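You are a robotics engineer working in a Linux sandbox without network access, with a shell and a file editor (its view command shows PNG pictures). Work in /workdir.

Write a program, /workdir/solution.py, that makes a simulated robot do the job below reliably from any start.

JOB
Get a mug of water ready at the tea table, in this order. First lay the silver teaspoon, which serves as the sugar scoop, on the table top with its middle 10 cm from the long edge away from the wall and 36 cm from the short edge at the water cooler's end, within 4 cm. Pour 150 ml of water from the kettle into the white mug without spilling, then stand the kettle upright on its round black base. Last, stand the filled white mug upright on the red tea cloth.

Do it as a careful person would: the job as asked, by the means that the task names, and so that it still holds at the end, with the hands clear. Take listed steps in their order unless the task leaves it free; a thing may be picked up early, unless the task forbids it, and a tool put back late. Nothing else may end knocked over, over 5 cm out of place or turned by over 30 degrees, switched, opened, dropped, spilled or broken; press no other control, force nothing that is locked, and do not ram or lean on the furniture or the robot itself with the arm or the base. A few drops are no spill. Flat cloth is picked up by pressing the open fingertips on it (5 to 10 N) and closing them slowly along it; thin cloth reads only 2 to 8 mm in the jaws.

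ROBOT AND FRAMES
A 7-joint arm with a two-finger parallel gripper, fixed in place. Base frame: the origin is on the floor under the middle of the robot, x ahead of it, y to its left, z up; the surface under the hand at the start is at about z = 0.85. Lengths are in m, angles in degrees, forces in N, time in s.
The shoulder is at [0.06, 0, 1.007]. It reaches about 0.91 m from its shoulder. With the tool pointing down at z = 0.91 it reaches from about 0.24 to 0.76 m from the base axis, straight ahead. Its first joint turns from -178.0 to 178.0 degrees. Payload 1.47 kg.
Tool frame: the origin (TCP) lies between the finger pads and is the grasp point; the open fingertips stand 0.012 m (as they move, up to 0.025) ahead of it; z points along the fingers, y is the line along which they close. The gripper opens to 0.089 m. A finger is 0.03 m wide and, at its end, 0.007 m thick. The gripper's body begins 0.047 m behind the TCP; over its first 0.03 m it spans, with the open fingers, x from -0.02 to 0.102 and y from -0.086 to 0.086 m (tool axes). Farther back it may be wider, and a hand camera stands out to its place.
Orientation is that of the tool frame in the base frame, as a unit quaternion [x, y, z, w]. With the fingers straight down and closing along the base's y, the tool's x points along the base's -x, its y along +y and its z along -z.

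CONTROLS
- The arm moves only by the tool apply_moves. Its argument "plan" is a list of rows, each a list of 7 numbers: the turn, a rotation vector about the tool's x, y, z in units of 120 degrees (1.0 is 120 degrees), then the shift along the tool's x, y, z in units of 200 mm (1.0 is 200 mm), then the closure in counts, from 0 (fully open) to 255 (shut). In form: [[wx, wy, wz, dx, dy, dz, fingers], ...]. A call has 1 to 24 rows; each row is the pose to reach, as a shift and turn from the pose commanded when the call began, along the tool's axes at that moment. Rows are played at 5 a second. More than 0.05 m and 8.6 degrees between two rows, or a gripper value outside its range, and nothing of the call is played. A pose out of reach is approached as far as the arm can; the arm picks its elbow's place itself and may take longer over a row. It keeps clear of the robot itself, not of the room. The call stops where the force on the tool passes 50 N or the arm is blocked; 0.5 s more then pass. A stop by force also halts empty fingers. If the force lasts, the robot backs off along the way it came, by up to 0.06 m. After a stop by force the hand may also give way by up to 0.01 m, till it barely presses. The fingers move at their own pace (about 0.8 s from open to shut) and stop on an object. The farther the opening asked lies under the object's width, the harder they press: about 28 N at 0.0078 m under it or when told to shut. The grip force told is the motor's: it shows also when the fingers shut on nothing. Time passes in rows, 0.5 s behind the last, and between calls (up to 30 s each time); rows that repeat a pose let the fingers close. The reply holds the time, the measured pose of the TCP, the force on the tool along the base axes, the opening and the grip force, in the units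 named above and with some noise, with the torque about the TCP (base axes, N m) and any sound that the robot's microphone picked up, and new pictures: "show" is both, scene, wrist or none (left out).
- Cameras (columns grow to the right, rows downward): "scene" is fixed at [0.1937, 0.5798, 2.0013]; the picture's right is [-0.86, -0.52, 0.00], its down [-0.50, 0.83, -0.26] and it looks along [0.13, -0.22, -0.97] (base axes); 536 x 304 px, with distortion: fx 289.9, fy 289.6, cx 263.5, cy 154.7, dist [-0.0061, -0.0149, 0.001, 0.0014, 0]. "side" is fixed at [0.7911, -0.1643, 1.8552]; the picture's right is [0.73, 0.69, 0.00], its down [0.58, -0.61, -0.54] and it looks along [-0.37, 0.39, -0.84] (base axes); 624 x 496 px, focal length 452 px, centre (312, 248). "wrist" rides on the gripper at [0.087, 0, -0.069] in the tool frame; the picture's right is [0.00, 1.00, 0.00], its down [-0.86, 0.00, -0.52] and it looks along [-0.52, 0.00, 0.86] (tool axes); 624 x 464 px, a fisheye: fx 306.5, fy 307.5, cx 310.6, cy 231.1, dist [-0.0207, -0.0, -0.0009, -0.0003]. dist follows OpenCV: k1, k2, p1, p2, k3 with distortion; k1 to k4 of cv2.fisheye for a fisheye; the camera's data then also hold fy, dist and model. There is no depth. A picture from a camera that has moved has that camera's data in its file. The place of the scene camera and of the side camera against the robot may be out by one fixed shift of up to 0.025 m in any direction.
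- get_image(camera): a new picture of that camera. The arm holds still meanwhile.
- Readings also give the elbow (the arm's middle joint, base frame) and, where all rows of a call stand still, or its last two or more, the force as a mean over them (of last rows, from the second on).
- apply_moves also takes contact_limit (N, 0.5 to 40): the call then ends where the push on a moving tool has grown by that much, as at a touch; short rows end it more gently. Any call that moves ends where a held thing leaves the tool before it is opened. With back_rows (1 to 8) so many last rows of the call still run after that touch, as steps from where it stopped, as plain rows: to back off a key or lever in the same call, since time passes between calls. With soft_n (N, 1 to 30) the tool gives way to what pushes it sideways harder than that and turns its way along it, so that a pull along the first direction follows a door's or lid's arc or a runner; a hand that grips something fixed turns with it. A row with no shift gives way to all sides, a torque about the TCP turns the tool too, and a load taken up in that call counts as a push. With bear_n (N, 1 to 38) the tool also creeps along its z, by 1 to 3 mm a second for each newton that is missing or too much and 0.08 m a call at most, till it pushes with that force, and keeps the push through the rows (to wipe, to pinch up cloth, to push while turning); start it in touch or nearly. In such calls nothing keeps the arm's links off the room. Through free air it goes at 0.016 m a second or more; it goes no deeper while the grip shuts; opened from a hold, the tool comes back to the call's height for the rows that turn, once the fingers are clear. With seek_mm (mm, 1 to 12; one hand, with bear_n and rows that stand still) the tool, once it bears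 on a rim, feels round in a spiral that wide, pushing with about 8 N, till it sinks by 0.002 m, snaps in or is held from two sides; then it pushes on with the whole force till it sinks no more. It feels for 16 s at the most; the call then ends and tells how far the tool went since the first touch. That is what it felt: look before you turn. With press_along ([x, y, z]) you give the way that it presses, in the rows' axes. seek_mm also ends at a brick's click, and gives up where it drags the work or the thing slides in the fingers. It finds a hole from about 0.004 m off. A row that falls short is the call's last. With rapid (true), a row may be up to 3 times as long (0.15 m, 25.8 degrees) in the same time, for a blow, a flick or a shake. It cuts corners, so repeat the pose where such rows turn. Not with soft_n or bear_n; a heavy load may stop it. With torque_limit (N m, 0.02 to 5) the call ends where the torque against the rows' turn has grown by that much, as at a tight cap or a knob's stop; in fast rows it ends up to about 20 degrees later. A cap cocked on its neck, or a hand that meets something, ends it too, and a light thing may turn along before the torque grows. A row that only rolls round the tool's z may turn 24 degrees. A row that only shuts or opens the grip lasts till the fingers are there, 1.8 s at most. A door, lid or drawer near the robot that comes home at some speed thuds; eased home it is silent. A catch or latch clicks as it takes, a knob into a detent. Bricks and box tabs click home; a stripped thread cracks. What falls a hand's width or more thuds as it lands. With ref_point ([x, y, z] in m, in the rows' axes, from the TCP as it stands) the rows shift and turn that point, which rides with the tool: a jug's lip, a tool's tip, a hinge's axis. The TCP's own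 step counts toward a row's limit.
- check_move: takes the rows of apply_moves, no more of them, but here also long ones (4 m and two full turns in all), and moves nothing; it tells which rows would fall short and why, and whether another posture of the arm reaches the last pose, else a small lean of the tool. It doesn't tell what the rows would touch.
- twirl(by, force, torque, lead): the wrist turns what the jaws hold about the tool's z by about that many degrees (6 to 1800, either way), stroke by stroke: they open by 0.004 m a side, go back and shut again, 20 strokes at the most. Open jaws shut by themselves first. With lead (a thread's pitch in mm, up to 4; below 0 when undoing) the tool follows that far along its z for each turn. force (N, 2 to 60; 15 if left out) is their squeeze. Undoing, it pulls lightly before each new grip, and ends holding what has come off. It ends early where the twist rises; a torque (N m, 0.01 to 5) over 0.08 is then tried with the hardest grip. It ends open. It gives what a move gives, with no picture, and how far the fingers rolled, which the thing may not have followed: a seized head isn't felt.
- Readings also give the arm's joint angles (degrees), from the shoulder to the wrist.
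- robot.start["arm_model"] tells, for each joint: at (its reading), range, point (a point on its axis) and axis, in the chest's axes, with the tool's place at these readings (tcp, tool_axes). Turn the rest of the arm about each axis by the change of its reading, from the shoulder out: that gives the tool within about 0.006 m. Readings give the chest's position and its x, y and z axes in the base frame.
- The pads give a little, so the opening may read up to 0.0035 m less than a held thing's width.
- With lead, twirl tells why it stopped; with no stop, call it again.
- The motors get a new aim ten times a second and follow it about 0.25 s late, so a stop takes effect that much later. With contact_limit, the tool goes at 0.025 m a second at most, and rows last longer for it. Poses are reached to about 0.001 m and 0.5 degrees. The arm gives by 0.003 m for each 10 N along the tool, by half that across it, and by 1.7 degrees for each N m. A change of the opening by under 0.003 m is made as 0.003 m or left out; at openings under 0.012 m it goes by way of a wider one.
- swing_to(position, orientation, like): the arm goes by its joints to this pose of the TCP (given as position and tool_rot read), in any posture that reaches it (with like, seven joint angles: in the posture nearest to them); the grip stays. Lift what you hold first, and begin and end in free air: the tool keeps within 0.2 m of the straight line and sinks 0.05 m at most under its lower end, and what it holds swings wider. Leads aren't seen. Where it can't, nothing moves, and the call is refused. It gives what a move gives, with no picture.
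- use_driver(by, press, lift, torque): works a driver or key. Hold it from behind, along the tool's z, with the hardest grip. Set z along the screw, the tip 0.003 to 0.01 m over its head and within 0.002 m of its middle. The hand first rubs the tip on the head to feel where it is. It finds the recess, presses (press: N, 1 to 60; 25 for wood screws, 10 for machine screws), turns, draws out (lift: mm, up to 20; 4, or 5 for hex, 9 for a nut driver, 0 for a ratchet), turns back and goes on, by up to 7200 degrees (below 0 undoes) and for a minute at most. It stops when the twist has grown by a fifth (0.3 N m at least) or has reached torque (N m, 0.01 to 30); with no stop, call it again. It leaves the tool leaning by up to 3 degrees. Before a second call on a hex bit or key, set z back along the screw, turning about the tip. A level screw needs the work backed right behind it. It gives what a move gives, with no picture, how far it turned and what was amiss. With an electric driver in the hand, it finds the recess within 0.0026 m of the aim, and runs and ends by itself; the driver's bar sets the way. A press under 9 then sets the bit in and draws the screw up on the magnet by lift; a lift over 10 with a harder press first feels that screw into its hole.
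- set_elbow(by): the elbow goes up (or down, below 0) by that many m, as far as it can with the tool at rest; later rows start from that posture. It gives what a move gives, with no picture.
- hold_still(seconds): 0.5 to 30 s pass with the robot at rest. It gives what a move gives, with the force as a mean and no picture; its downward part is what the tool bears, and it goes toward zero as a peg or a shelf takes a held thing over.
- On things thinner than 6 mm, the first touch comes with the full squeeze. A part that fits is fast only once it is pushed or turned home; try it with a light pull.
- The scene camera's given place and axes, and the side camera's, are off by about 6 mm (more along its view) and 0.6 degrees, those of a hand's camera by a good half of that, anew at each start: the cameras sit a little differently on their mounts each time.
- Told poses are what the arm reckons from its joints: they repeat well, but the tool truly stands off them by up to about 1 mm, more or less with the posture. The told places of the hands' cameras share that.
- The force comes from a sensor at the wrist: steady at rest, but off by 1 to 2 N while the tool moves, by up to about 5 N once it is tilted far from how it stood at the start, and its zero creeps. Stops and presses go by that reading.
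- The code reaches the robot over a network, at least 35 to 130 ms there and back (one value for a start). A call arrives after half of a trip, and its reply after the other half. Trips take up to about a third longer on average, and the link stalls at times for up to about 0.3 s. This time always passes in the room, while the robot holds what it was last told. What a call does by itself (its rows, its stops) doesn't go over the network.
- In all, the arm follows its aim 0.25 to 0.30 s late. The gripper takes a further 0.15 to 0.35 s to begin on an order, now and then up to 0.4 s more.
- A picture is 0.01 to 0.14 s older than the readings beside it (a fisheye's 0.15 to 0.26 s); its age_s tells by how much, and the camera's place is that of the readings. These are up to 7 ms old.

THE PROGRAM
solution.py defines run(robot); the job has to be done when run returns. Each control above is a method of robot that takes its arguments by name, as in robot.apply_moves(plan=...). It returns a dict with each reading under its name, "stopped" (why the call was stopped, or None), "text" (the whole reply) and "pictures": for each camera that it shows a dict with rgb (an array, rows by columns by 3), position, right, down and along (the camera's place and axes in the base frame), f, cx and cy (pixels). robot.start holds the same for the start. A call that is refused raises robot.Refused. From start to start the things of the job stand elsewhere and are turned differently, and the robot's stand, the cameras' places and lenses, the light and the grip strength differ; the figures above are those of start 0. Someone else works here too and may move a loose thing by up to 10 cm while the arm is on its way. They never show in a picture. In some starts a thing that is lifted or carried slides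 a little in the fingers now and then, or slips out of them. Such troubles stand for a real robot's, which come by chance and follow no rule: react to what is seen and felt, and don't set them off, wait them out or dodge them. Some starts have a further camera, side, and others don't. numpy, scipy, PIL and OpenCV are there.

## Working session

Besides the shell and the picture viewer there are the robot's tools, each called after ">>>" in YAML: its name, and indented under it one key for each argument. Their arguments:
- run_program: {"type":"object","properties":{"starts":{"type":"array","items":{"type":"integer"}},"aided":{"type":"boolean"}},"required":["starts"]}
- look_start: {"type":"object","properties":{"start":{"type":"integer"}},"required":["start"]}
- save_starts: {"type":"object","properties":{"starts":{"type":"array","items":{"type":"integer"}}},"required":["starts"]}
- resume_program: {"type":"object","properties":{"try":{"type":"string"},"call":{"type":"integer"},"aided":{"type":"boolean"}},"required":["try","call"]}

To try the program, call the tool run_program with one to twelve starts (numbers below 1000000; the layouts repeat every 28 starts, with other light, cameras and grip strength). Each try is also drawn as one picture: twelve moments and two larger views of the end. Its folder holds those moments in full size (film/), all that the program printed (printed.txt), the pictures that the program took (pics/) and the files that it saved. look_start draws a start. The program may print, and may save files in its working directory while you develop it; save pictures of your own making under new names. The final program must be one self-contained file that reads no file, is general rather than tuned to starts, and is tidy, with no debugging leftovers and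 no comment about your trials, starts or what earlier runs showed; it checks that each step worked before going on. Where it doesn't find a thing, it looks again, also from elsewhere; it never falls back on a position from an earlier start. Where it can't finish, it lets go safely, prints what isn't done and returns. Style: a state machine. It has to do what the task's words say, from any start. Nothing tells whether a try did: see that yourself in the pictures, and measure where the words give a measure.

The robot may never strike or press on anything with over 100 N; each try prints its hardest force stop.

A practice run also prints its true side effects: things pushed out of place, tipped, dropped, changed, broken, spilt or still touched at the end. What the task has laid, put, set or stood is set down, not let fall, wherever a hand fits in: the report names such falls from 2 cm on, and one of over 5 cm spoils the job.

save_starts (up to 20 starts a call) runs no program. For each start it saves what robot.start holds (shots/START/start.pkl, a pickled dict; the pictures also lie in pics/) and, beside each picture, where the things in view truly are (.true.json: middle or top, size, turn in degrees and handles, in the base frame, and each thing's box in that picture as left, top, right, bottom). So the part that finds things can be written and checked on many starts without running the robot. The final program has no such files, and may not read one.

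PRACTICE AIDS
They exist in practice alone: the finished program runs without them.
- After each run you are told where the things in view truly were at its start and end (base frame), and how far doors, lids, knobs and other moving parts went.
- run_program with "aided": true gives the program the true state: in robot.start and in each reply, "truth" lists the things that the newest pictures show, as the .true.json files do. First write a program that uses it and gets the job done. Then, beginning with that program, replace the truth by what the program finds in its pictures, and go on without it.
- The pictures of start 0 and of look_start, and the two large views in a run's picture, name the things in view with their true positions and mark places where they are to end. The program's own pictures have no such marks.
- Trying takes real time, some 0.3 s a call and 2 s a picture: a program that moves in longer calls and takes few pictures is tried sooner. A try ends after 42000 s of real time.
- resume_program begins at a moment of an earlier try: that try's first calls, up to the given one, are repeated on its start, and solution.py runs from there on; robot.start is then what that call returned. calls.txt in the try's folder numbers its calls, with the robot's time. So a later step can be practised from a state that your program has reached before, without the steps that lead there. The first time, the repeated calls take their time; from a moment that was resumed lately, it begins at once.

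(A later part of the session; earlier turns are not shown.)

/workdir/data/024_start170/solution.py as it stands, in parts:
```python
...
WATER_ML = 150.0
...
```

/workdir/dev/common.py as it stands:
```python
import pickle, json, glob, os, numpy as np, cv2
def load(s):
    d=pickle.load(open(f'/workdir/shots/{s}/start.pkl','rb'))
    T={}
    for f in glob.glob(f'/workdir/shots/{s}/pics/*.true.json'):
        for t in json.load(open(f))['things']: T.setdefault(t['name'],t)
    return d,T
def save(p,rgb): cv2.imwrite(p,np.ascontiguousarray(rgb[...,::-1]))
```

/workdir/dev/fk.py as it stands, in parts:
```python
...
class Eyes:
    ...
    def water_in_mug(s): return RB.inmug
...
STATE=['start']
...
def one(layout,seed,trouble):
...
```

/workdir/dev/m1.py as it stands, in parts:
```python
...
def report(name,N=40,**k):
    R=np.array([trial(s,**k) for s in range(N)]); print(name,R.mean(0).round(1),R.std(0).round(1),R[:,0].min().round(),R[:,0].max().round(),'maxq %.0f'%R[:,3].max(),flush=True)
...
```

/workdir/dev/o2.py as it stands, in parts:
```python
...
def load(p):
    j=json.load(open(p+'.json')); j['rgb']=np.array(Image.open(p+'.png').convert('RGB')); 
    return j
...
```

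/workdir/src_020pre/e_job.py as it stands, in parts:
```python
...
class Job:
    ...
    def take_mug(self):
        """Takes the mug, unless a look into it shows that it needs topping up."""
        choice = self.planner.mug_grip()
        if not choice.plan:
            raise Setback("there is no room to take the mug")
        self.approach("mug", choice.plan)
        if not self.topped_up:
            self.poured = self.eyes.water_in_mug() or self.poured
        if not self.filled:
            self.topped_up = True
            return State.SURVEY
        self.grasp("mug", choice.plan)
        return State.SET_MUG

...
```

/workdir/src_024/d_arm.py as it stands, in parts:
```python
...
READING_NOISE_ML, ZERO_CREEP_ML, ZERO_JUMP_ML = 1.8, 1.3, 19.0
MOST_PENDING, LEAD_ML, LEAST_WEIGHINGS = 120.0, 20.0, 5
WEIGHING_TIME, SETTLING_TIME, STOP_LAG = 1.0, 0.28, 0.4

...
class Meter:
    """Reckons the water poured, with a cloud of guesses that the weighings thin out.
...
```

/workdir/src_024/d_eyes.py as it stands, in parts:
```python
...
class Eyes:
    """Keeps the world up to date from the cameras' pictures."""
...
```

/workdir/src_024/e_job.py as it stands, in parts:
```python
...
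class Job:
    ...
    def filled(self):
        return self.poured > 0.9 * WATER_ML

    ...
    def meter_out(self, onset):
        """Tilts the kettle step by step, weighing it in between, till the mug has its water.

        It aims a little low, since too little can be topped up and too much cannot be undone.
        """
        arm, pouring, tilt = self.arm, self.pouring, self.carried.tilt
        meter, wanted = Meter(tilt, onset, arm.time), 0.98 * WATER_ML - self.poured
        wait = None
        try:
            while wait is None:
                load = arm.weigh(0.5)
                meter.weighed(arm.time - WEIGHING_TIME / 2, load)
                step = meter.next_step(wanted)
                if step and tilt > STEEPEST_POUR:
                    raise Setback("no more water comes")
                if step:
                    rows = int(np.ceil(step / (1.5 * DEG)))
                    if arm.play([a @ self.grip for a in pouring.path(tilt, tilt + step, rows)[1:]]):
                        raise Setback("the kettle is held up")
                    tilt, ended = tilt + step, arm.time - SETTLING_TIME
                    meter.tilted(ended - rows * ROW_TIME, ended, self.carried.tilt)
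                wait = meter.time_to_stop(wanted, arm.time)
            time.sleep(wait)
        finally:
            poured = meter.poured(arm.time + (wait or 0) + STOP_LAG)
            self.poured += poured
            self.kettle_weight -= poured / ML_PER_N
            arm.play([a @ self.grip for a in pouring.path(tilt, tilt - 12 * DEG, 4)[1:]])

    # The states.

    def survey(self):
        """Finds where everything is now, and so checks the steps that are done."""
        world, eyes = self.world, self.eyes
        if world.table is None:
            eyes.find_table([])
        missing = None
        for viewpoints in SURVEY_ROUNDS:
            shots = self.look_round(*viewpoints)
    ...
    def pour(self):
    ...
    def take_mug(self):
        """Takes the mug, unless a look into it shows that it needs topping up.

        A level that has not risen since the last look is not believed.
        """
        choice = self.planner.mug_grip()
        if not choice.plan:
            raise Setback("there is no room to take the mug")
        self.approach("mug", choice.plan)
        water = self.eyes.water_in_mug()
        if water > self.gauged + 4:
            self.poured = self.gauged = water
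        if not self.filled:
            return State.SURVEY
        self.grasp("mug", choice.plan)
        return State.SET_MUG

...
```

```bash
cd /workdir; grep -n "def water_in_mug" -A22 src/d_eyes.py; grep -n "def water_level\|def water_in\|def level" -A45 src/b_*.py | head -90; cat dev/m1.py; cat dev/o24.py
```

```text
165:    def water_in_mug(self):
166-        """The water in ml, by its bluish edge on the mug's far inner wall. 0 if none is seen."""
167-        view, mug = self.look(), self.world.mug
168-        x, y, _ = mug.p - view.pose.p
169-        wall = mug.p + MUG_BORE_R * heading(np.arctan2(y, x) + np.arange(-80, 81, 4) * DEG)
170-        levels = np.arange(0.012, MUG_H - 0.008, 0.00025)
171-        red, green, blue = (read(channel, view.project(wall + levels[:, None, None] * UP)) + 4
172-                            for channel in np.moveaxis(view.rgb, 2, 0))
173-        blueness = np.log((green + blue) / red).mean(1)
174-        fall = blueness[:-12] - blueness[12:]
175-        level = levels[np.argmax(fall) + 6]
176-        return 1e6 * np.pi * MUG_BORE_R ** 2 * (level - MUG_FLOOR) if fall.max() > 0.024 else 0
177-
178-    def seen_from_above(self, name, kettle):
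179-        """Whether a thing is still there, as far as the scene camera sees past arm and kettle."""
180-        joints = self.kin.forward(self.arm.posture[None])[2][0]
181-        view = View(self.arm.picture("scene")).remounted(self.scene_mount).without(
182-            *arm_bodies(joints, self.arm.pose), *(kettle @ body for body in KETTLE_BODIES))
183-        place = getattr(self.world, name)
184-        outline = place @ OUTLINES[name](place.inverse() @ view.pose.p)[0]
185-        if view.sees(view.project(outline)).mean() < 0.6:
186-            return True
187-        return self.bears_out(name, self.sight(name, view, (4, 2)), LEAST_SCENE_SHARE[name])
from vs import *
import vs
def trial(seed,al=1.5,k=13,slip=0,wanted=150,verbose=False,osd=1.2):
    r=np.random.default_rng(seed); on=(73.4+osd*r.normal())*DEG; S=28.3/DEG*(1+.03*r.normal()); st=dict(t=0,tilt=68*DEG,P=0,b=0,rw=0,q=0); sd=r.uniform(.08,.22); k*=np.exp(.08*r.normal()); lat=r.uniform(.04,.15)
    def adv(T,dth=0):
        W=[]; n=max(1,int(round(T/.025))); dt=T/n
        for i in range(n):
            st['tilt']+=dth/n; E=max(S*(st['tilt']-on)-st['P'],0); q=k*(E/50)**al; st['q']=max(q,st['q']); st['P']+=q*dt; st['t']+=dt; st['rw']+=.012*r.normal()*dt**.5; W.append(st['P'])
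        return np.mean(W)
    def weigh(): adv(lat); P=adv(1.0); return -P/ML_PER_N+st['b']+st['rw']+.014*r.standard_t(5)
    load=weigh(); m=Meter(st['tilt'],73.4*DEG,st['t']-.5); m.weighed(st['t']-.5,load); cmd=st['tilt']; n=0
    while (wait:=m.time_to_stop(wanted,st['t'])) is None and st['t']<90:
        step=m.next_step(wanted)
        if step:
            rows=int(np.ceil(step/(1.5*DEG))); adv(lat+.22); adv(.2*rows,step); adv(.28); cmd+=step; st['b']=sd*r.normal(); m.tilted(st['t']-.28-.2*rows,st['t']-.28,cmd); n+=1
            if n==2: st['tilt']+=slip*DEG
        load=weigh(); m.weighed(st['t']-.5,load)
        if verbose: print('%.1f tilt %.1f P %.0f est %.0f pend %.0f'%(st['t'],cmd/DEG,st['P'],m.poured(st['t']),m.pending.mean()))
    est=m.poured(st['t']+wait+STOP_LAG); adv(wait+lat+.25); adv(.8,-12*DEG); return st['P'],est,st['t'],st['q'],n
def report(name,N=40,**k):
    R=np.array([trial(s,**k) for s in range(N)]); print(name,R.mean(0).round(1),R.std(0).round(1),R[:,0].min().round(),R[:,0].max().round(),'maxq %.0f'%R[:,3].max(),flush=True)
if __name__=='__main__':
    trial(0,verbose=True)
    for mp,ld in():
        vs.MOST_PENDING,vs.LEAD_ML=mp,ld; report((mp,ld))
    vs.MOST_PENDING,vs.LEAD_ML=100,20
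    report('al2.3',al=2.3,k=5.5); report('al1',al=1,k=19); report('slip+',slip=1.5); report('slip-',slip=-1.5); report('wide',osd=2.5); report('top',wanted=25)
from fr import *
ims=[]
for d in sys.argv[1:]:
    R=FReplay('/workdir/data/'+d); w=World(); eyes=Eyes(R,None,w); G=R.surveys(); V=R.views(eyes,G[0]); eyes.find_mount(V); eyes.find_table(V)
    R.scene=[e for e in R.P if e['cam']=='scene'][2]; eyes.find_things(V); out=[]
    for e in R.P:
        if e['cam']=='wrist' and e['n']>50 and e['tool'].R[2,2]<-.99 and abs(e['tool'].p[2]-(TABLE_Z+MUG_H-.022+.1))<.004:
            R.e=e; w.mug=Pose(e['tool'].at_height(TABLE_Z).p); ok=eyes.look_closely('mug'); ml=eyes.water_in_mug(); out.append('%d:%.0f%s'%(e['n'],ml,'' if ok else '?'))
            v=eyes.look(); c=v.project(w.mug@[0,0,.07]).astype(int); lev=MUG_FLOOR+ml*1e-6/np.pi/MUG_BORE_R**2
            im=draw(v,[(w.mug@ring(MUG_BORE_R,lev,16),(255,0,255))],2,.6); im=im[c[1]*2-170:c[1]*2+130,c[0]*2-160:c[0]*2+160].copy(); cv2.putText(im,'%s %.0f'%(d[-3:],ml),(5,20),0,.7,(255,255,0),2); ims.append(im)
    print(d,out,flush=True)
tile(ims,5)
```

```bash
cd /workdir; ls data | tail -60; ls runs | tail -20; cat build.sh
```

```text
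019_start124
019_start125
019_start127
019_start128
019_start130
019_start132
019_start133
019_start136
019_start138
020_start143
020_start144
020_start145
020_start146
020_start148
020_start150
020_start151
020_start154
020_start157
020_start159
020_start163
020_start165
022_start140
022_start141
022_start142
022_start147
022_start149
022_start152
022_start153
022_start155
022_start156
022_start158
022_start166
022_start167
023_start163
023_start171
023_start172
023_start176
023_start178
023_start185
023_start188
023_start189
023_start190
023_start191
023_start192
023_start193
024_start170
024_start173
024_start174
024_start179
024_start180
024_start181
024_start182
024_start183
024_start184
024_start187
024_start194
024_start199
solution_020.py
solution_021.py
solution_024.py
023_start178
023_start185
023_start188
023_start189
023_start190
023_start191
023_start192
023_start193
024_start170
024_start173
024_start174
024_start179
024_start180
024_start181
024_start182
024_start183
024_start184
024_start187
024_start194
024_start199
#!/bin/bash
# build.sh final | dev [extra files]
cd /workdir/src
mode=$1; shift
case $mode in
 final) cat a_head.py w_world.py b_*.py c_plan.py d_arm.py d_eyes.py e_job.py > ../solution.py;;
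 dev) cat a_head.py w_world.py b_*.py c_plan.py d_arm.py d_eyes.py e_job.py ../dev/spy.py "${@/#/../dev/}" > ../solution.py;;
 truth) cat a_head.py w_world.py c_plan.py d_arm.py e_job.py ../dev/truth_eyes.py ../dev/spy.py "${@/#/../dev/}" > ../solution.py;;
esac
python3 -m py_compile ../solution.py && wc -l ../solution.py
```

```bash
cd /workdir; f=$(ls shots/*/pics/*scene*.true.json | head -1); python3 -c "
import json,sys
d=json.load(open('$f'))
for t in (d if isinstance(d,list) else d.get('things',d)): print(t)
" | cut -c1-400; ls data/024_start182 data/024_start182/* | head -40; cat dev/w2.py
```

```text
{'name': 'teaspoon', 'centre': [0.461, 0.24, 0.951], 'size': [0.14, 0.029, 0.014], 'yaw': -135.0, 'tilt': 3, 'foot_top_z': [0.942, 0.96], 'handles': [[0.474, 0.254, 0.95]], 'box': [227, 109, 263, 120]}
{'name': 'tea table top', 'top': [0.498, 0.357, 0.85], 'size': [0.86, 0.39], 'yaw': -45.0}
{'name': 'kettle', 'centre': [0.42, 0.512, 0.948], 'size': [0.219, 0.156, 0.196], 'yaw': -135.0, 'tilt': 0, 'foot_top_z': [0.85, 1.046], 'handles': [[0.353, 0.446, 0.963]], 'box': [177, 163, 243, 206]}
{'name': 'mug', 'centre': [0.448, 0.227, 0.897], 'size': [0.116, 0.078, 0.095], 'yaw': -135.0, 'tilt': 0, 'foot_top_z': [0.85, 0.945], 'handles': [[0.41, 0.189, 0.905]], 'box': [235, 106, 264, 133]}
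{'name': 'kettle base', 'centre': [0.284, 0.694, 0.861], 'size': [0.179, 0.179, 0.023], 'yaw': -130.0, 'tilt': 0, 'foot_top_z': [0.85, 0.873], 'box': [196, 218, 245, 270]}
{'name': 'tea cloth', 'centre': [0.646, 0.078, 0.851], 'corners': [[0.656, -0.063, 0.851], [0.784, 0.064, 0.851], [0.63, 0.216, 0.851], [0.502, 0.089, 0.851]], 'top_z': 0.851, 'own_corners': [[0.502, 0.089, 0.851], [0.656, -0.063, 0.851], [0.784, 0.064, 0.851], [0.63, 0.216, 0.851]], 'lies_open': 1.0, 'box': [207, 49, 257, 100]}
{'name': 'kettle lid', 'centre': [0.44, 0.531, 1.049], 'handles': [[0.451, 0.543, 1.072]], 'moves': 'turns', 'axis': [0.71, -0.71, 0.0], 'pivot': [0.398, 0.49, 1.049], 'now': -0.0, 'shut_open': [0.0, 82.0], 'box': [186, 160, 221, 195]}
data/024_start182/calls.txt
data/024_start182/film.png
data/024_start182/printed.txt
data/024_start182/solution.py

data/024_start182:
calls.txt
film
film.png
pics
printed.txt
solution.py

data/024_start182/film:
00_0s.png
01_13s.png
02_28s.png
03_49s.png
04_72s.png
05_89s.png
06_106s.png
07_124s.png
08_146s.png
09_175s.png
10_196s.png
11_229s.png

data/024_start182/pics:
000_scene.json
000_scene.png
000_side.json
000_side.png
000_wrist.json
000_wrist.png
001_scene.json
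001_scene.png
005_wrist.json
005_wrist.png
007_wrist.json
007_wrist.png
"""Fits the flow law to the logged pours and their gauge readings."""
from vs import *
P=pickle.load(open('pours.pkl','rb')); D={}
for k,r in P.items():
    E=r['E']; cut=[i for i in range(1,len(E)) if E[i]['n']>E[i-1]['n']+1]; parts=np.split(np.arange(len(E)),cut); mi=0
    for pi,idx in enumerate(parts):
        S=[E[i] for i in idx]; R0=pose_in(S[0]).R; sign=unit(turn_of(pose_in(S[-2]).R@R0.T)); ang=np.array([turn_of(pose_in(e).R@R0.T)@sign/DEG for e in S])
        nh=sum(e['call']=='hold_still' for e in S); M=r['M'][mi:mi+nh]; mi+=nh
        ang+=float(M[0][3])-ang[0]; T=[S[0]['time']-1]; A=[ang[0]]; W=[]; moved=False; ev=[]
        for i,e in enumerate(S):
            if e['call']=='apply_moves':
                rows=4 if i==len(S)-1 else max(1,int(np.ceil(abs(ang[i]-ang[i-1])/1.5-0.02)))
                T+=[e['time']-0.5-0.2*rows,e['time']-0.5]; A+=[A[-1],ang[i+1] if i+1<len(S) else ang[i]]; moved=True; ev.append(('m',e['time'],rows,ang[i]))
            else: W.append((e['time'],-e['mean force'][2],moved,*e['mean force'][:2],ang[i])); moved=False; ev.append(('w',e['time'],-e['mean force'][2]))
        g=[v for n,v in r['g'] if n>S[-1]['n']][:2]; g=np.mean(g) if g else np.nan
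        if pi==1: g-=118
        D[k[-3:].strip('t')+'ab'[pi]]=dict(T=np.array(T),A=np.array(A),W=np.array(W,float),g=g,ev=ev,wt=float(r['wt'][min(pi,len(r['wt'])-1)] if k[-3:]!='138' else r['wt'][-1]),a0=ang[0],true=np.array([float(m[5])-float(m[3]) for m in M]))
def sim(r,G,k,al,th0,lag,dt=0.04):
    t=np.arange(r['T'][0],r['T'][-1]+1.5,dt); a=np.interp(t-lag,r['T'],r['A']); g=0;out=[]
    for x in a:
        p=G*(x-th0)-g; g+=dt*k*(max(p,0)/50)**al; out.append(g)
    return t,np.array(out)
if __name__=='__main__':
    names=[k for k in D if k!='110a']
    def res(x,fix,show=False):
        G,k,al,lag,scale=[fix.get(i,v) for i,v in enumerate(x[:5])]; out=[]
        for s,th in zip(names,x[5:]):
            r=D[s]; t,g=sim(r,G,k,al,th,lag); w=r['W']; gw=np.array([g[(t>a-1.0)&(t<=a)].mean() for a in w[:,0]])
            m=(np.diff(gw)+np.diff(w[:,1])*ML_PER_N); mv=w[1:,2]>0; out+=list(m/np.where(mv,18,2.5))
            if r['g']==r['g']: out.append((g[-1]-scale*r['g'])/5)
            if show: print(s,'onset %.1f (%+.1f) model %.0f gauge %.0f'%(th,th-onset_tilt(r['wt'])/DEG,g[-1],r['g']),'rest',' '.join('%.0f'%v if not q else '[%.0f]'%v for v,q in zip(m,mv)),'| xy jumps',(np.diff(w[:,3:5],axis=0)[mv]*102).round().astype(int).tolist())
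        return np.r_[out,(x[4]-1)/.05,(x[3]-0.25)/0.08,1e-3*x[:3]]
    for fix in({},{2:1.5},{0:28.3,1:.036*50**1.5,2:1.5,3:.22,4:1}):
        o=least_squares(res,np.r_[26,12,1.5,0.3,1,[D[k]['A'].max()-6*(k!='124b')-2*(k=='124b') for k in names]],args=(fix,),loss='soft_l1',diff_step=1e-4); print(fix,o.x[:5].round(2),'cost %.1f'%o.cost)
        if not fix: res(o.x,fix,True)
```

```bash
cd /workdir/dev; export OMP_NUM_THREADS=1 OPENBLAS_NUM_THREADS=1; cat > m5.py <<'E'
from m1 import *
import sys
for w in (13,18,25):
    for al,k in((1.5,13),(1.75,7.1)):
        report('w%d al%.2f'%(w,al),N=24,al=al,k=k,wanted=w)
E
time python3 m5.py; cat w1.py
```

```text
w13 al1.50 [13.2 14.9 16.2  3.8  3.8] [9.  1.7 5.9 2.1 1.6] 0.0 31.0 maxq 8
w13 al1.75 [13.9 14.8 18.3  2.9  4.2] [10.4  1.8  6.4  1.8  1.7] 0.0 35.0 maxq 6
w18 al1.50 [19.  19.3 16.3  5.3  3.7] [7.6 1.6 5.1 1.9 1.4] 0.0 36.0 maxq 9
w18 al1.75 [17.2 19.3 17.5  3.9  4. ] [7.7 1.5 6.1 1.5 1.6] 0.0 31.0 maxq 7
w25 al1.50 [29.  26.4 15.6  7.6  3.5] [8.1 1.6 3.9 1.8 1.2] 17.0 42.0 maxq 11
w25 al1.75 [26.7 26.  17.2  5.9  3.7] [7.3 1.3 3.7 1.4 1.1] 10.0 37.0 maxq 8
"""Collects the logged pours with their gauge readings."""
from fr import *
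import re
out={}
for d in sorted(glob.glob('/workdir/data/01[89]_*')):
    if not os.path.exists(d+'/log.pkl'): continue
    L=pickle.load(open(d+'/log.pkl','rb')); E=[e for e in L if 'meter' in e['tag']]
    try:
        R=FReplay(d); w=World(); eyes=Eyes(R,None,w); G=R.surveys(); V=R.views(eyes,G[0]); eyes.find_mount(V); eyes.find_table(V)
        R.scene=[e for e in R.P if e['cam']=='scene'][2]; eyes.find_things(V); g=[]
        for e in R.P:
            if e['cam']=='wrist' and e['n']>E[0]['n'] and e['tool'].R[2,2]<-.99 and abs(e['tool'].p[2]-(TABLE_Z+MUG_H-.022+.1))<.004:
                R.e=e; w.mug=Pose(e['tool'].at_height(TABLE_Z).p); eyes.look_closely('mug'); g.append((e['n'],round(eyes.water_in_mug())))
    except Exception as x: g=[repr(x)]
    txt=open(d+'/printed.txt').read(); M=[l.split() for l in txt.split('\n') if l.startswith('   m t')]
    print(d[-12:],len(E),E and (E[0]['n'],E[-1]['n']),g,re.findall(r'weight ([\d.]+)',txt),flush=True)
    out[d[-12:]]=dict(E=[{k:v for k,v in e.items() if k!='pictures'} for e in E],g=g,M=M,wt=re.findall(r'weight ([\d.]+)',txt))
pickle.dump(out,open('pours.pkl','wb'))
real	0m10.310s
user	0m10.080s
sys	0m0.092s
```

```bash
cd /workdir; diff -r src src_024 && echo same; cd dev; export OMP_NUM_THREADS=1 OPENBLAS_NUM_THREADS=1; cat vs.py | head -20; cat > m6.py <<'E'
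from m1 import *
import sys
for ld in eval(sys.argv[1]):
    vs.LEAD_ML=ld
    for w in (15,22,147):
        for al,k in((1.5,13),(1.75,7.1)):
            report('lead%d w%d al%.2f'%(ld,w,al),N=50,al=al,k=k,wanted=w)
E
(python3 m6.py "(20,30)" > m6a.txt & python3 m6.py "(40,50)" > m6b.txt; wait); cat m6a.txt m6b.txt
```

```text
same
from ds import *
from common import save,load
import sys,time
from scipy.optimize import least_squares
def src(*fs): return ''.join(open(f).read() for f in fs)
exec(src('/workdir/src/a_head.py','/workdir/src/w_world.py',*sorted(glob.glob('/workdir/src/b_*.py')),'/workdir/src/c_plan.py','/workdir/src/d_arm.py','/workdir/src/d_eyes.py'))
SIFT={s:Pose(x[:3],turn(x[3:])) for s,x in pickle.load(open('/workdir/dev/mounts.pkl','rb')).items()}
def pose_in(r): return Pose(r['position'],Rotation.from_quat(r['tool_rot']).as_matrix())
_s=open('/workdir/dev/spy.py').read(); exec(_s[_s.index('def _tr'):_s.index('class Spy')])
def draw(view,items,sc=2,gamma=0.7):
    im=cv2.resize((255*np.clip(view.rgb/255,0,1)**gamma*(0.55+0.45*view.usable[...,None])).astype(np.uint8),None,fx=sc,fy=sc,interpolation=cv2.INTER_CUBIC)
    for P,col in items:
        for u in view.project(P): cv2.circle(im,tuple(np.round(((u+0.5)*sc-0.5)*16).astype(int).tolist()),14,col,-1,cv2.LINE_AA,4)
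    return im
def tile(ims,cols,f='sheet.png'):
    H=max(i.shape[0] for i in ims);W=max(i.shape[1] for i in ims); M=np.zeros((H*((len(ims)+cols-1)//cols),W*cols,3),np.uint8)
    for k,i in enumerate(ims): M[k//cols*H:k//cols*H+i.shape[0],k%cols*W:k%cols*W+i.shape[1]]=i
    save(f,M)
_M={}
def mount(s):
lead20 w15 al1.50 [17.8 17.5 17.2  5.   4. ] [8.3 1.9 6.1 1.9 1.7] 0.0 35.0 maxq 9
lead20 w15 al1.75 [16.1 16.8 18.6  3.6  4.3] [8.6 1.8 6.2 1.5 1.7] 0.0 40.0 maxq 6
lead20 w22 al1.50 [26.1 23.3 16.3  7.2  3.7] [7.7 1.5 4.6 1.7 1.2] 11.0 46.0 maxq 11
lead20 w22 al1.75 [22.7 23.4 17.5  5.1  3.9] [7.2 1.7 4.6 1.2 1.3] 7.0 40.0 maxq 8
lead20 w147 al1.50 [145.8 147.2  18.9  36.    2.5] [6.9 0.1 2.2 3.2 0.5] 131.0 162.0 maxq 44
lead20 w147 al1.75 [143.6 147.1  19.9  30.    2.6] [7.5 0.1 2.1 2.7 0.5] 130.0 160.0 maxq 36
lead30 w15 al1.50 [19.5 17.4 13.   6.8  3. ] [9.6 2.5 3.3 3.  1. ] 0.0 42.0 maxq 12
lead30 w15 al1.75 [17.9 17.6 14.2  5.2  3.3] [8.2 3.  3.8 2.1 1. ] 0.0 40.0 maxq 8
lead30 w22 al1.50 [26.4 24.1 12.7  9.4  2.8] [8.5 2.6 3.3 2.5 1. ] 3.0 45.0 maxq 15
lead30 w22 al1.75 [24.  24.1 14.1  6.8  3.1] [7.3 2.5 3.6 1.9 1. ] 1.0 37.0 maxq 11
lead30 w147 al1.50 [146.3 147.5  17.3  36.7   2.6] [6.8 0.9 2.1 2.8 0.5] 134.0 165.0 maxq 44
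lead30 w147 al1.75 [142.7 147.4  18.4  30.5   2.8] [7.5 0.6 1.9 2.4 0.5] 130.0 161.0 maxq 36
lead40 w15 al1.50 [18.3 18.   9.9  7.9  2.3] [10.8  4.   1.8  4.   0.7] 0.0 43.0 maxq 16
lead40 w15 al1.75 [15.4 16.8 10.6  5.6  2.5] [10.1  2.8  2.   3.3  0.6] 0.0 33.0 maxq 12
lead40 w22 al1.50 [27.7 26.1 11.1 11.1  2.3] [9.3 3.8 2.9 3.5 0.8] 1.0 50.0 maxq 19
lead40 w22 al1.75 [24.6 25.4 11.7  8.6  2.5] [8.8 4.3 2.9 2.7 0.8] 0.0 40.0 maxq 14
lead40 w147 al1.50 [147.5 148.6  16.9  37.    2.6] [7.3 2.6 2.1 2.7 0.5] 135.0 170.0 maxq 44
lead40 w147 al1.75 [143.3 148.9  17.8  30.8   2.8] [7.6 2.7 1.7 2.3 0.5] 129.0 165.0 maxq 36
lead50 w15 al1.50 [19.6 17.9  8.7  9.7  2. ] [10.8  4.3  1.8  4.8  0.6] 0.0 46.0 maxq 19
lead50 w15 al1.75 [15.4 17.5  9.1  6.6  2.1] [9.8 3.4 1.6 3.9 0.5] 0.0 36.0 maxq 15
lead50 w22 al1.50 [27.9 26.4  9.4 13.1  1.9] [10.5  5.1  2.2  4.8  0.6] 3.0 55.0 maxq 21
lead50 w22 al1.75 [21.9 24.9  9.8  8.9  2. ] [9.6 4.3 2.  3.7 0.6] 1.0 42.0 maxq 17
lead50 w147 al1.50 [149.2 150.4  16.7  37.    2.6] [8.  4.6 2.  2.6 0.5] 135.0 175.0 maxq 44
lead50 w147 al1.75 [145.3 151.2  17.7  31.1   2.8] [8.3 4.6 1.6 2.1 0.5] 130.0 169.0 maxq 36
```

```bash
cd /workdir/dev; cat > m7.py <<'E'
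import numpy as np
r=np.random.default_rng(0); N=200000
def run(aim,thr,least,old=False):
    s=r.normal(.975,.022,N)           # true ml per gauge ml
    g=aim*150+1+9.5*r.standard_t(10,N)*.9
    n=np.zeros(N); go=np.ones(N,bool)
    for i in range(5):
        read=g+2.5*r.normal(size=N); go&=read<thr*150
        w=np.maximum(aim*150-read,least); g=g+go*np.maximum(0,w-2+9*r.normal(size=N)); n+=go
        if old: break
    e=np.abs(g*s-150)
    print('aim %.2f thr %.2f least %2d%s: mean %.1f tops %.2f max4 %.4f | '%(aim,thr,least,' old' if old else '',(g*s).mean(),n.mean(),(n>=4).mean())+' '.join('%.3f'%(e<=t).mean() for t in(10,15,20,22.5,25,30)))
run(.98,.9,0,True)
for aim in(.94,.96,.98):
    for thr in(.9,.92,.94):
        for least in(12,16): run(aim,thr,least)
E
python3 m7.py
```

```text
aim 0.98 thr 0.90 least  0 old: mean 145.6 tops 0.09 max4 0.0000 | 0.671 0.878 0.971 0.988 0.995 0.999
aim 0.94 thr 0.90 least 12: mean 141.9 tops 0.29 max4 0.0019 | 0.533 0.804 0.960 0.988 0.997 1.000
aim 0.94 thr 0.90 least 16: mean 142.3 tops 0.27 max4 0.0005 | 0.550 0.813 0.963 0.988 0.997 1.000
aim 0.94 thr 0.92 least 12: mean 143.6 tops 0.45 max4 0.0049 | 0.623 0.881 0.985 0.996 0.999 1.000
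aim 0.94 thr 0.92 least 16: mean 144.3 tops 0.41 max4 0.0014 | 0.641 0.889 0.985 0.995 0.999 1.000
aim 0.94 thr 0.94 least 12: mean 145.8 tops 0.66 max4 0.0111 | 0.728 0.939 0.992 0.997 0.999 1.000
aim 0.94 thr 0.94 least 16: mean 146.7 tops 0.58 max4 0.0028 | 0.733 0.935 0.989 0.995 0.998 0.999
aim 0.96 thr 0.90 least 12: mean 143.6 tops 0.17 max4 0.0004 | 0.608 0.849 0.970 0.990 0.997 0.999
aim 0.96 thr 0.90 least 16: mean 143.9 tops 0.16 max4 0.0002 | 0.617 0.854 0.972 0.991 0.997 0.999
aim 0.96 thr 0.92 least 12: mean 144.8 tops 0.29 max4 0.0018 | 0.672 0.902 0.986 0.996 0.998 0.999
aim 0.96 thr 0.92 least 16: mean 145.3 tops 0.27 max4 0.0004 | 0.681 0.906 0.986 0.995 0.998 0.999
aim 0.96 thr 0.94 least 12: mean 146.5 tops 0.45 max4 0.0049 | 0.752 0.945 0.992 0.996 0.998 0.999
aim 0.96 thr 0.94 least 16: mean 147.2 tops 0.41 max4 0.0013 | 0.754 0.942 0.989 0.995 0.997 0.999
aim 0.98 thr 0.90 least 12: mean 145.7 tops 0.10 max4 0.0001 | 0.678 0.886 0.977 0.991 0.996 0.999
aim 0.98 thr 0.90 least 16: mean 145.9 tops 0.10 max4 0.0000 | 0.678 0.886 0.977 0.991 0.996 0.999
aim 0.98 thr 0.92 least 12: mean 146.5 tops 0.17 max4 0.0006 | 0.717 0.919 0.986 0.994 0.997 0.999
aim 0.98 thr 0.92 least 16: mean 146.8 tops 0.16 max4 0.0002 | 0.721 0.920 0.986 0.993 0.997 0.999
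aim 0.98 thr 0.94 least 12: mean 147.7 tops 0.29 max4 0.0019 | 0.773 0.947 0.990 0.995 0.997 0.999
aim 0.98 thr 0.94 least 16: mean 148.2 tops 0.27 max4 0.0006 | 0.771 0.944 0.987 0.993 0.996 0.999
```

```bash
cd /workdir; python3 - <<'E'
p='src/e_job.py'; s=open(p).read()
def rep(a,b):
    global s
    assert s.count(a)==1,a
    s=s.replace(a,b)
rep("return self.poured > 0.9 * WATER_ML","return self.poured > 0.93 * WATER_ML")
rep("""        meter, wanted = Meter(tilt, onset, arm.time), 0.98 * WATER_ML - self.poured
        wait = None
""","""        meter, wait = Meter(tilt, onset, arm.time), None
        wanted = max(0.98 * WATER_ML - self.poured, LEAST_POUR_ML)
""")
rep("""    # The states.
""","""    def read_level(self):
        \"\"\"Corrects the water reckoned by its level in the mug, once after each pour.

        A level that has not risen is believed only after a small pour.
        \"\"\"
        if self.poured > self.gauged:
            water = self.eyes.water_in_mug()
            if water > min(self.gauged + 4, self.poured - 2 * LEAST_POUR_ML):
                self.poured = self.gauged = water

    # The states.
""")
rep('''        """Takes the mug, unless a look into it shows that it needs topping up.

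        A level that has not risen since the last look is not believed.
        """
''','''        """Takes the mug, unless a look into it shows that it needs topping up."""
''')
rep("""        water = self.eyes.water_in_mug()
        if water > self.gauged + 4:
            self.poured = self.gauged = water
        if not self.filled:
""","""        self.read_level()
        if not self.filled:
""")
open(p,'w').write(s)
p='src/d_arm.py'; s=open(p).read()
rep("MOST_PENDING, LEAD_ML, LEAST_WEIGHINGS = 120.0, 20.0, 5\n","MOST_PENDING, LEAD_ML, LEAST_POUR_ML, LEAST_WEIGHINGS = 120.0, 20.0, 15.0, 5\n")
open(p,'w').write(s)
E
diff -r src src_024; ./build.sh final; awk 'length>100' solution.py; grep -n "water_in_mug\|WATER\|water" dev/fk.py dev/truth_eyes.py | head -20
```

```text
diff -r src/d_arm.py src_024/d_arm.py
112c112
< MOST_PENDING, LEAD_ML, LEAST_POUR_ML, LEAST_WEIGHINGS = 120.0, 20.0, 15.0, 5
---
> MOST_PENDING, LEAD_ML, LEAST_WEIGHINGS = 120.0, 20.0, 5
diff -r src/e_job.py src_024/e_job.py
65c65
<         return self.poured > 0.93 * WATER_ML
---
>         return self.poured > 0.9 * WATER_ML
261,262c261,262
<         meter, wait = Meter(tilt, onset, arm.time), None
<         wanted = max(0.98 * WATER_ML - self.poured, LEAST_POUR_ML)
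---
>         meter, wanted = Meter(tilt, onset, arm.time), 0.98 * WATER_ML - self.poured
>         wait = None
284,293d283
<     def read_level(self):
<         """Corrects the water reckoned by its level in the mug, once after each pour.
< 
<         A level that has not risen is believed only after a small pour.
<         """
<         if self.poured > self.gauged:
<             water = self.eyes.water_in_mug()
<             if water > min(self.gauged + 4, self.poured - 2 * LEAST_POUR_ML):
<                 self.poured = self.gauged = water
< 
388c378,381
<         """Takes the mug, unless a look into it shows that it needs topping up."""
---
>         """Takes the mug, unless a look into it shows that it needs topping up.
> 
>         A level that has not risen since the last look is not believed.
>         """
393c386,388
<         self.read_level()
---
>         water = self.eyes.water_in_mug()
>         if water > self.gauged + 4:
>             self.poured = self.gauged = water
2007 ../solution.py
dev/fk.py:120:    def water_in_mug(s): return RB.inmug
```

```bash
cd /workdir/dev; export OMP_NUM_THREADS=1 OPENBLAS_NUM_THREADS=1; cat fk.py; (timeout 400 python3 fk.py 1 5 0 > fa.txt 2>&1 & timeout 400 python3 fk.py 13 16 23 > fb.txt 2>&1; wait); cat fa.txt fb.txt
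```

```text
"""Kinematic stand-in for robot and eyes: exercises the state machine and the planner."""
from common import *
import time as _t,sys,traceback
exec(''.join(open('/workdir/src/'+f).read() for f in ['a_head.py','w_world.py','b_a_views.py','b_b_shapes.py','b_c_find.py','c_plan.py','d_arm.py','e_job.py']))
_s=open('tp.py').read(); exec(_s[_s.index('def tworld'):_s.index('def info')])
_s=open('r1.py').read(); exec(_s[_s.index('def parts'):_s.index('if __name__')])
class time:
    @staticmethod
    def sleep(x): RB.pass_time(x)
class Refused(Exception): pass
class Robot:
    Refused=Refused
    def __init__(s,layout,seed,trouble):
        d,T=load(layout); s.w=tworld(T,layout); s.r=np.random.default_rng(seed); s.kin=Kinematics(d); s.P=Planner(s.kin,s.w)
        s.q=np.radians(d['joint angles']); s.pose=s.kin.tool_at(s.q); s.t=0; s.open=0.0888; s.held=None; s.n=0; s.zero=0
        s.weight=s.r.uniform(11.5,14); s.onset=onset_tilt(s.weight)+s.r.normal()*DEG; s.gone=0; s.inmug=0; s.trouble=trouble; s.notes=[]; s.least=(1,'')
        s.start=dict(d,**s.reply()); s.sag=s.r.uniform(4,20 if trouble else 12)*DEG; s.move_at=s.r.integers(4,110) if trouble else -1; s.slips=int(trouble and s.r.random()<.4)
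    def reply(s,stop=None,**k):
        return dict({'position':s.pose.p,'tool_rot':Rotation.from_matrix(s.pose.R).as_quat(),'joint angles':s.q/DEG,'opening':s.open,'time':s.t,'stopped':stop,'elbow':s.kin.forward(s.q[None])[2][0,3]},**k)
    def note(s,x):
        if x not in s.notes: s.notes.append(x); VERB and print('     !',x)
    def pass_time(s,dt):
        s.t+=dt
        if s.held=='kettle':
            pend=max(ML_PER_RAD*(s.w.kettle.tilt-s.onset)-s.gone,0); out=pend-pend/(1+WEIR*np.sqrt(pend)*dt/2)**2; s.gone+=out
            if np.linalg.norm((s.w.kettle@LIP-s.w.mug.p)[:2])<0.034: s.inmug+=out
            elif out>0.5: s.note('SPILL')
    def floor(s,name,pose):
        if name=='kettle' and apart(pose,s.w.base)<0.012: return TABLE_Z+BASE_SEAT
        return TABLE_Z
    def disturb(s):
        s.n+=1
        if s.n==s.move_at:
            for _ in range(200):
                n=s.r.choice(['mug','mug','kettle','base','spoon']); a=getattr(s.w,n)
                if n==s.held or np.linalg.norm(s.pose.p-a.p)<0.2 or n=='spoon' and s.w.spoon_on_mug or n in('kettle','base') and s.w.kettle_seated: continue
                if n=='mug' and s.held=='kettle' and s.w.kettle.tilt>0.5: continue
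                b=a.shifted(s.r.uniform(.03,.1)*heading(s.r.uniform(0,7))); sh={'mug':MUG_SHELL,'kettle':KETTLE_SHELL,'spoon':SPOON_SHELL,'base':balls_of(ring(BASE_R,0.01,16),0)}[n]
                if s.w.inside_edge(b.p)>{'kettle':.085,'base':.09}.get(n,.05) and Obstacles(s.w,(n,'spoon' if s.w.spoon_on_mug else '')).clearance(b@sh[:,:3],sh[:,3])>.01:
                    if n=='mug' and s.w.spoon_on_mug and s.held!='spoon': s.w.spoon=s.w.spoon.shifted(b.p-a.p)
                    setattr(s.w,n,b); s.note('moved %s in %s'%(n,STATE[-1])); break
    def check(s):
        near=[n for n in('kettle','mug','spoon') if np.linalg.norm(s.pose.p-getattr(s.w,n)@{'kettle':[.119,0,.15],'mug':[0,0,.07],'spoon':[0,0,0]}[n])<0.09]
        wo=set(near)|{s.held}|({'mug'} if 'spoon' in near and s.w.spoon_on_mug else set())
        load=NO_LOAD
        if s.held:
            a=getattr(s.w,s.held); load=placed(s.pose.inverse()@a,HANDLING[s.held].shell)
            if s.held=='kettle' and apart(a,s.w.base)<0.012: wo.add('base')
            if s.held=='kettle' and a.tilt>.5: wo.add('mug')
        r=s.P.room_in(s.q[None],np.vstack([hand_balls(s.open),load]),Obstacles(s.w,wo))[0]
        if r<s.least[0]:
            s.least=(r,STATE[-1])
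            if r<0.002 and VERB: print('      tight',s.n,s.held,parts(s.P,s.q,np.vstack([hand_balls(s.open),load]),Obstacles(s.w,wo)),'sag %.0f'%(s.sag/DEG))
    def settle(s):
        if not s.held: return 0
        n=s.held; a=s.pose@s.grip.inverse(); pts={'kettle':ring(KETTLE_R,0,16),'mug':ring(MUG_R,0,8),'spoon':np.zeros((1,3))}[n]
        if n=='kettle' and not s.sagged and (a@pts)[:,2].max()>TABLE_Z+0.008 and s.loop:
            s.sagged=True; x=s.r.uniform(-1,1,2)*(12 if s.trouble else 4)*DEG
            s.grip=Pose(s.grip.p,turn([x[0],s.sag,x[1]])@s.grip.R); a=s.pose@s.grip.inverse(); s.lifting=True
        setattr(s.w,n,a); depth=s.floor(n,a)-(a@pts)[:,2].min()
        if depth<-0.003: s.lifting=False
        if n=='spoon' and s.slips and a.p[2]>TABLE_Z+.05 and apart(a,s.w.mug)>.12 and s.r.random()<.3:
            s.slips=0; s.held=None; s.open=0.0; s.w.spoon=Pose.upright(*a.p[:2],s.r.uniform(0,7)); s.note('spoon slipped')
        return 0 if s.lifting else depth
    def apply_moves(s,plan,contact_limit=None):
        s.disturb(); base=s.pose; last=base; stop=None; assert 1<=len(plan)<=24
        goals=[base@Pose(np.array(r[3:6])*.2,turn(np.array(r[:3])*120*DEG)) for r in plan]
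        for a,b in zip([base]+goals,goals):
            d=a.inverse()@b
            if np.linalg.norm(d.p)>0.05 or np.linalg.norm(turn_of(d.R))>8.6*DEG: s.note('REFUSED row in '+STATE[-1]); raise Refused('row too long')
        for r,g in zip(plan,goals):
            z0=s.pose.p[2]; q,miss=s.kin.solve(s.q[None],g.p[None],g.R[None],6); s.q=q[0]; s.pose=s.kin.tool_at(s.q); s.pass_time(0.2)
            want=FULL_OPENING*(1-r[6]/255)
            if s.held and want>s.open+0.003:
                a=getattr(s.w,s.held); f=s.floor(s.held,a)
                if a.p[2]>f+0.012 and not (s.held=='spoon' and apart(a,s.w.mug)<.03): s.note('DROP %s %.0f'%(s.held,1000*(a.p[2]-f)))
                if not (s.held=='spoon' and apart(a,s.w.mug)<.03): setattr(s.w,s.held,Pose.upright(*a.p[:2],a.yaw,f))
                s.held=None
            if not s.held:
                s.open=want
                if want<0.001:
                    for n,at,wd in(('kettle',[.119,0,.138],.026),('kettle',[.104,0,.188],.022),('mug',[0,0,MUG_H-.022],.078),('spoon',[0,0,.025],.006)):
                        if np.linalg.norm(getattr(s.w,n)@at-s.pose.p)<0.016 and s.open0>wd:
                            s.held=n; s.open=wd; s.grip=getattr(s.w,n).inverse()@s.pose; s.sagged=False; s.loop=at[2]==.138; s.lifting=False
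                s.open0=want
            depth=s.settle(); s.check()
            if miss[0]>0.004: stop='short'; s.note('short in '+STATE[-1]); break
            if depth>0.0005 and contact_limit and s.pose.p[2]<z0: stop='contact'; break
            if depth>0.006: s.note('RAM %s in %s'%(s.held,STATE[-1]))
        s.pass_time(0.55); s.zero+=s.r.normal()*0.15; return s.reply(stop)
    def hold_still(s,seconds):
        s.disturb(); s.pass_time(seconds/2+.25); f=s.zero+s.r.normal()*.015+(s.weight-s.gone/ML_PER_N if s.held=='kettle' else 0); s.pass_time(seconds/2+.25); s.zero+=s.r.normal()*.012
        return s.reply(**{'mean force':[0,0,-f]})
    def swing_to(s,position,orientation,like):
        s.disturb()
        for q in np.linspace(s.q,np.radians(like),10): s.q=q; s.pose=s.kin.tool_at(q); s.check()
        s.note('swing'); s.t+=3; return s.reply()
    def set_elbow(s,by):
        h=lambda q:s.kin.forward(q[None])[2][0,3,2]
        for _ in range(40):
            p,R,pts,d=s.kin.forward(s.q[None]); Jm=np.concatenate([np.cross(d,p[:,None]-pts),d],2)[0].T; nul=np.linalg.svd(Jm)[2][-1]
            c=[s.kin.solve((s.q+k*.06*nul)[None],s.pose.p[None],s.pose.R[None],3) for k in(1,-1)]; c=[q[0] for q,m in c if m[0]<.001 and s.kin.slack(q)[0]>.05]
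            if not c or max(map(h,c))<h(s.q)+.0005: break
            s.q=max(c,key=h); s.check()
        return s.reply()
class Eyes:
    def __init__(s,arm,kin,world): s.arm,s.world,s.T=arm,world,RB.w
    def noisy(s,n):
        a=getattr(s.T,n); return Pose(a.p+[*RB.r.normal(size=2)*.001,0],a.R)
    def shoot(s): RB.disturb(); return 1
    def find_mount(s,v): pass
    def find_table(s,v): s.world.table=s.T.table
    def find_things(s,v):
        for n in('spoon','mug','kettle','base','cloth'): setattr(s.world,n,s.noisy(n))
        s.world.others=s.T.others; return set()
    def still(s,n): return apart(getattr(s.world,n),getattr(s.T,n))<.012
    def look_closely(s,n): return s.still(n)
    between_fingers=look_closely
    def seen_from_above(s,n,k): return s.still(n)
    def water_in_mug(s): return RB.inmug
    def kettle_grip(s,taken):
        if RB.held!='kettle': raise Setback('no kettle')
        if RB.trouble and RB.r.random()<.15:
            RB.grip=Pose(RB.grip.p,turn(RB.r.normal(size=3)*2*DEG)@RB.grip.R); RB.settle()
        return RB.grip
STATE=['start']
for st in State:
    n=st.name.lower()
    if hasattr(Job,n):
        def g(self,_f=getattr(Job,n),_n=n):
            STATE.append(_n); VERB and print('>>',_n,RB.n,*['%s %s'%(k,tb(RB.w,getattr(RB.w,k))) for k in('kettle','mug','base') if _n in('take_kettle','recover')],flush=True); return _f(self)
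        setattr(Job,n,g)
VERB=False
def one(layout,seed,trouble):
    global RB,J
    RB=Robot(layout,seed,trouble); del STATE[1:]; t0=_t.time()
    import io; out=io.StringIO()
    try:
        with contextlib.redirect_stdout(sys.stdout if VERB else out): J=Job(RB); J.run()
    except Exception: traceback.print_exc()
    w=RB.w; ok=w.spoon_laid and w.kettle_seated and w.mug_on_cloth and abs(RB.inmug-150)<22 and not RB.held
    msgs=Counter(l for l in out.getvalue().split('\n') if l and not l.startswith('Done'))
    print(layout,seed,'ok ' if ok else 'FAIL','%.0fml'%RB.inmug,'least %.0f %s'%(1000*RB.least[0],RB.least[1]),'n',RB.n,'t %.0f cpu %.0f'%(RB.t,_t.time()-t0),'room' if 'make_room' in STATE else '',RB.notes or '',dict(msgs) or '',flush=True)
if __name__=='__main__':
    trouble,seed=int(sys.argv[1]),int(sys.argv[2]); L=[int(x) for x in sys.argv[3:]]; VERB=len(L)==1
    for l in L: one(l,seed*100+l,trouble)
>> survey 0
>> take_spoon 7
>> lay_spoon 12
     ! moved kettle in lay_spoon
      tight 14 spoon min -0.020 ball 0/37 at [-0.1   -0.038  0.122] own 0.244 slack 52 sag 14
      tight 14 spoon min -0.020 ball 0/37 at [-0.1   -0.038  0.117] own 0.244 slack 51 sag 14
      tight 14 spoon min -0.021 ball 0/37 at [-0.1   -0.038  0.111] own 0.244 slack 51 sag 14
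      tight 14 spoon min -0.021 ball 0/37 at [-0.1   -0.038  0.109] own 0.244 slack 50 sag 14
      tight 14 spoon min -0.021 ball 0/37 at [-0.1   -0.038  0.109] own 0.244 slack 50 sag 14
      tight 15 spoon min -0.021 ball 0/37 at [-0.1   -0.038  0.106] own 0.244 slack 50 sag 14
      tight 15 spoon min -0.021 ball 0/37 at [-0.1   -0.038  0.104] own 0.244 slack 50 sag 14
      tight 15 spoon min -0.021 ball 0/37 at [-0.1   -0.038  0.101] own 0.244 slack 50 sag 14
      tight 15 spoon min -0.022 ball 0/37 at [-0.1   -0.038  0.099] own 0.244 slack 50 sag 14
      tight 15 spoon min -0.022 ball 0/37 at [-0.1   -0.038  0.097] own 0.244 slack 50 sag 14
      tight 15 spoon min -0.022 ball 0/37 at [-0.1   -0.038  0.094] own 0.244 slack 49 sag 14
      tight 15 spoon min -0.022 ball 0/37 at [-0.1   -0.038  0.092] own 0.244 slack 49 sag 14
      tight 16 None min -0.022 ball 0/28 at [-0.1   -0.038  0.092] own 0.289 slack 49 sag 14
>> survey 17
>> take_kettle 24 kettle [-0.131  0.027  0.   ] yaw -90 mug [ 0.057 -0.108  0.   ] yaw -90 base [-0.39   0.087  0.   ] yaw -85
     ! swing
>> pour 35
>> seat_kettle 54
>> survey 60
>> take_mug 67
>> set_mug 71
>> survey 76
Done, with about 154 ml of water in the mug.
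0 500 ok  154ml least -22 lay_spoon n 82 t 160 cpu 15  ['moved kettle in lay_spoon', 'swing'] 
>> survey 0
     ! moved mug in survey
>> take_spoon 7
>> lay_spoon 12
>> survey 17
>> take_kettle 24 kettle [-0.177  0.081  0.   ] yaw -90 mug [ 0.035 -0.079  0.   ] yaw -90 base [-0.384  0.037  0.   ] yaw -81
     ! swing
>> pour 35
>> seat_kettle 56
>> survey 62
>> take_mug 69
>> set_mug 73
>> survey 78
Done, with about 163 ml of water in the mug.
23 1623 ok  163ml least 8 take_kettle n 86 t 167 cpu 12  ['moved mug in survey', 'swing'] 
```

```bash
cd /workdir/dev; export OMP_NUM_THREADS=1 OPENBLAS_NUM_THREADS=1; cat > fk2.py <<'E'
import fk,sys
from fk import *
for name,f,l in eval(sys.argv[1]):
    seen=[]
    def gauge(s,f=f):
        seen.append(round(f(fk.RB.inmug))); return f(fk.RB.inmug)
    fk.Eyes.water_in_mug=gauge; fk.one(l,l,0); print('   ',name,seen,'pours',fk.STATE.count('pour'),'believes %.0f'%fk.J.poured,flush=True)
E
(timeout 300 python3 fk2.py "[('low',lambda x:x-16,1),('none',lambda x:0,5),('true',lambda x:x,16)]" > fa.txt 2>&1 & timeout 300 python3 fk2.py "[('lower',lambda x:x-30,13),('low',lambda x:x-12,23),('true',lambda x:x,0)]" > fb.txt 2>&1; wait); cat fa.txt fb.txt; cd ..; cmp solution.py <(cd src; cat a_head.py w_world.py b_*.py c_plan.py d_arm.py d_eyes.py e_job.py) && echo built
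```

```text
1 1 ok  163ml least -26 take_kettle n 144 t 262 cpu 33  ['swing'] 
    low [134, 147] pours 2 believes 147
5 5 ok  158ml least 17 take_kettle n 86 t 166 cpu 20  ['swing'] 
    none [0] pours 1 believes 147
16 16 ok  158ml least 14 take_kettle n 87 t 171 cpu 18  ['swing'] 
    true [158] pours 1 believes 158
13 13 FAIL 187ml least -41 take_kettle n 149 t 297 cpu 22 room ['swing'] 
    lower [134, 157] pours 2 believes 157
23 23 ok  156ml least -25 take_kettle n 151 t 274 cpu 21  ['swing'] 
    low [132, 144] pours 2 believes 144
0 0 ok  153ml least 13 survey n 86 t 163 cpu 15   
    true [153] pours 1 believes 153
built
```

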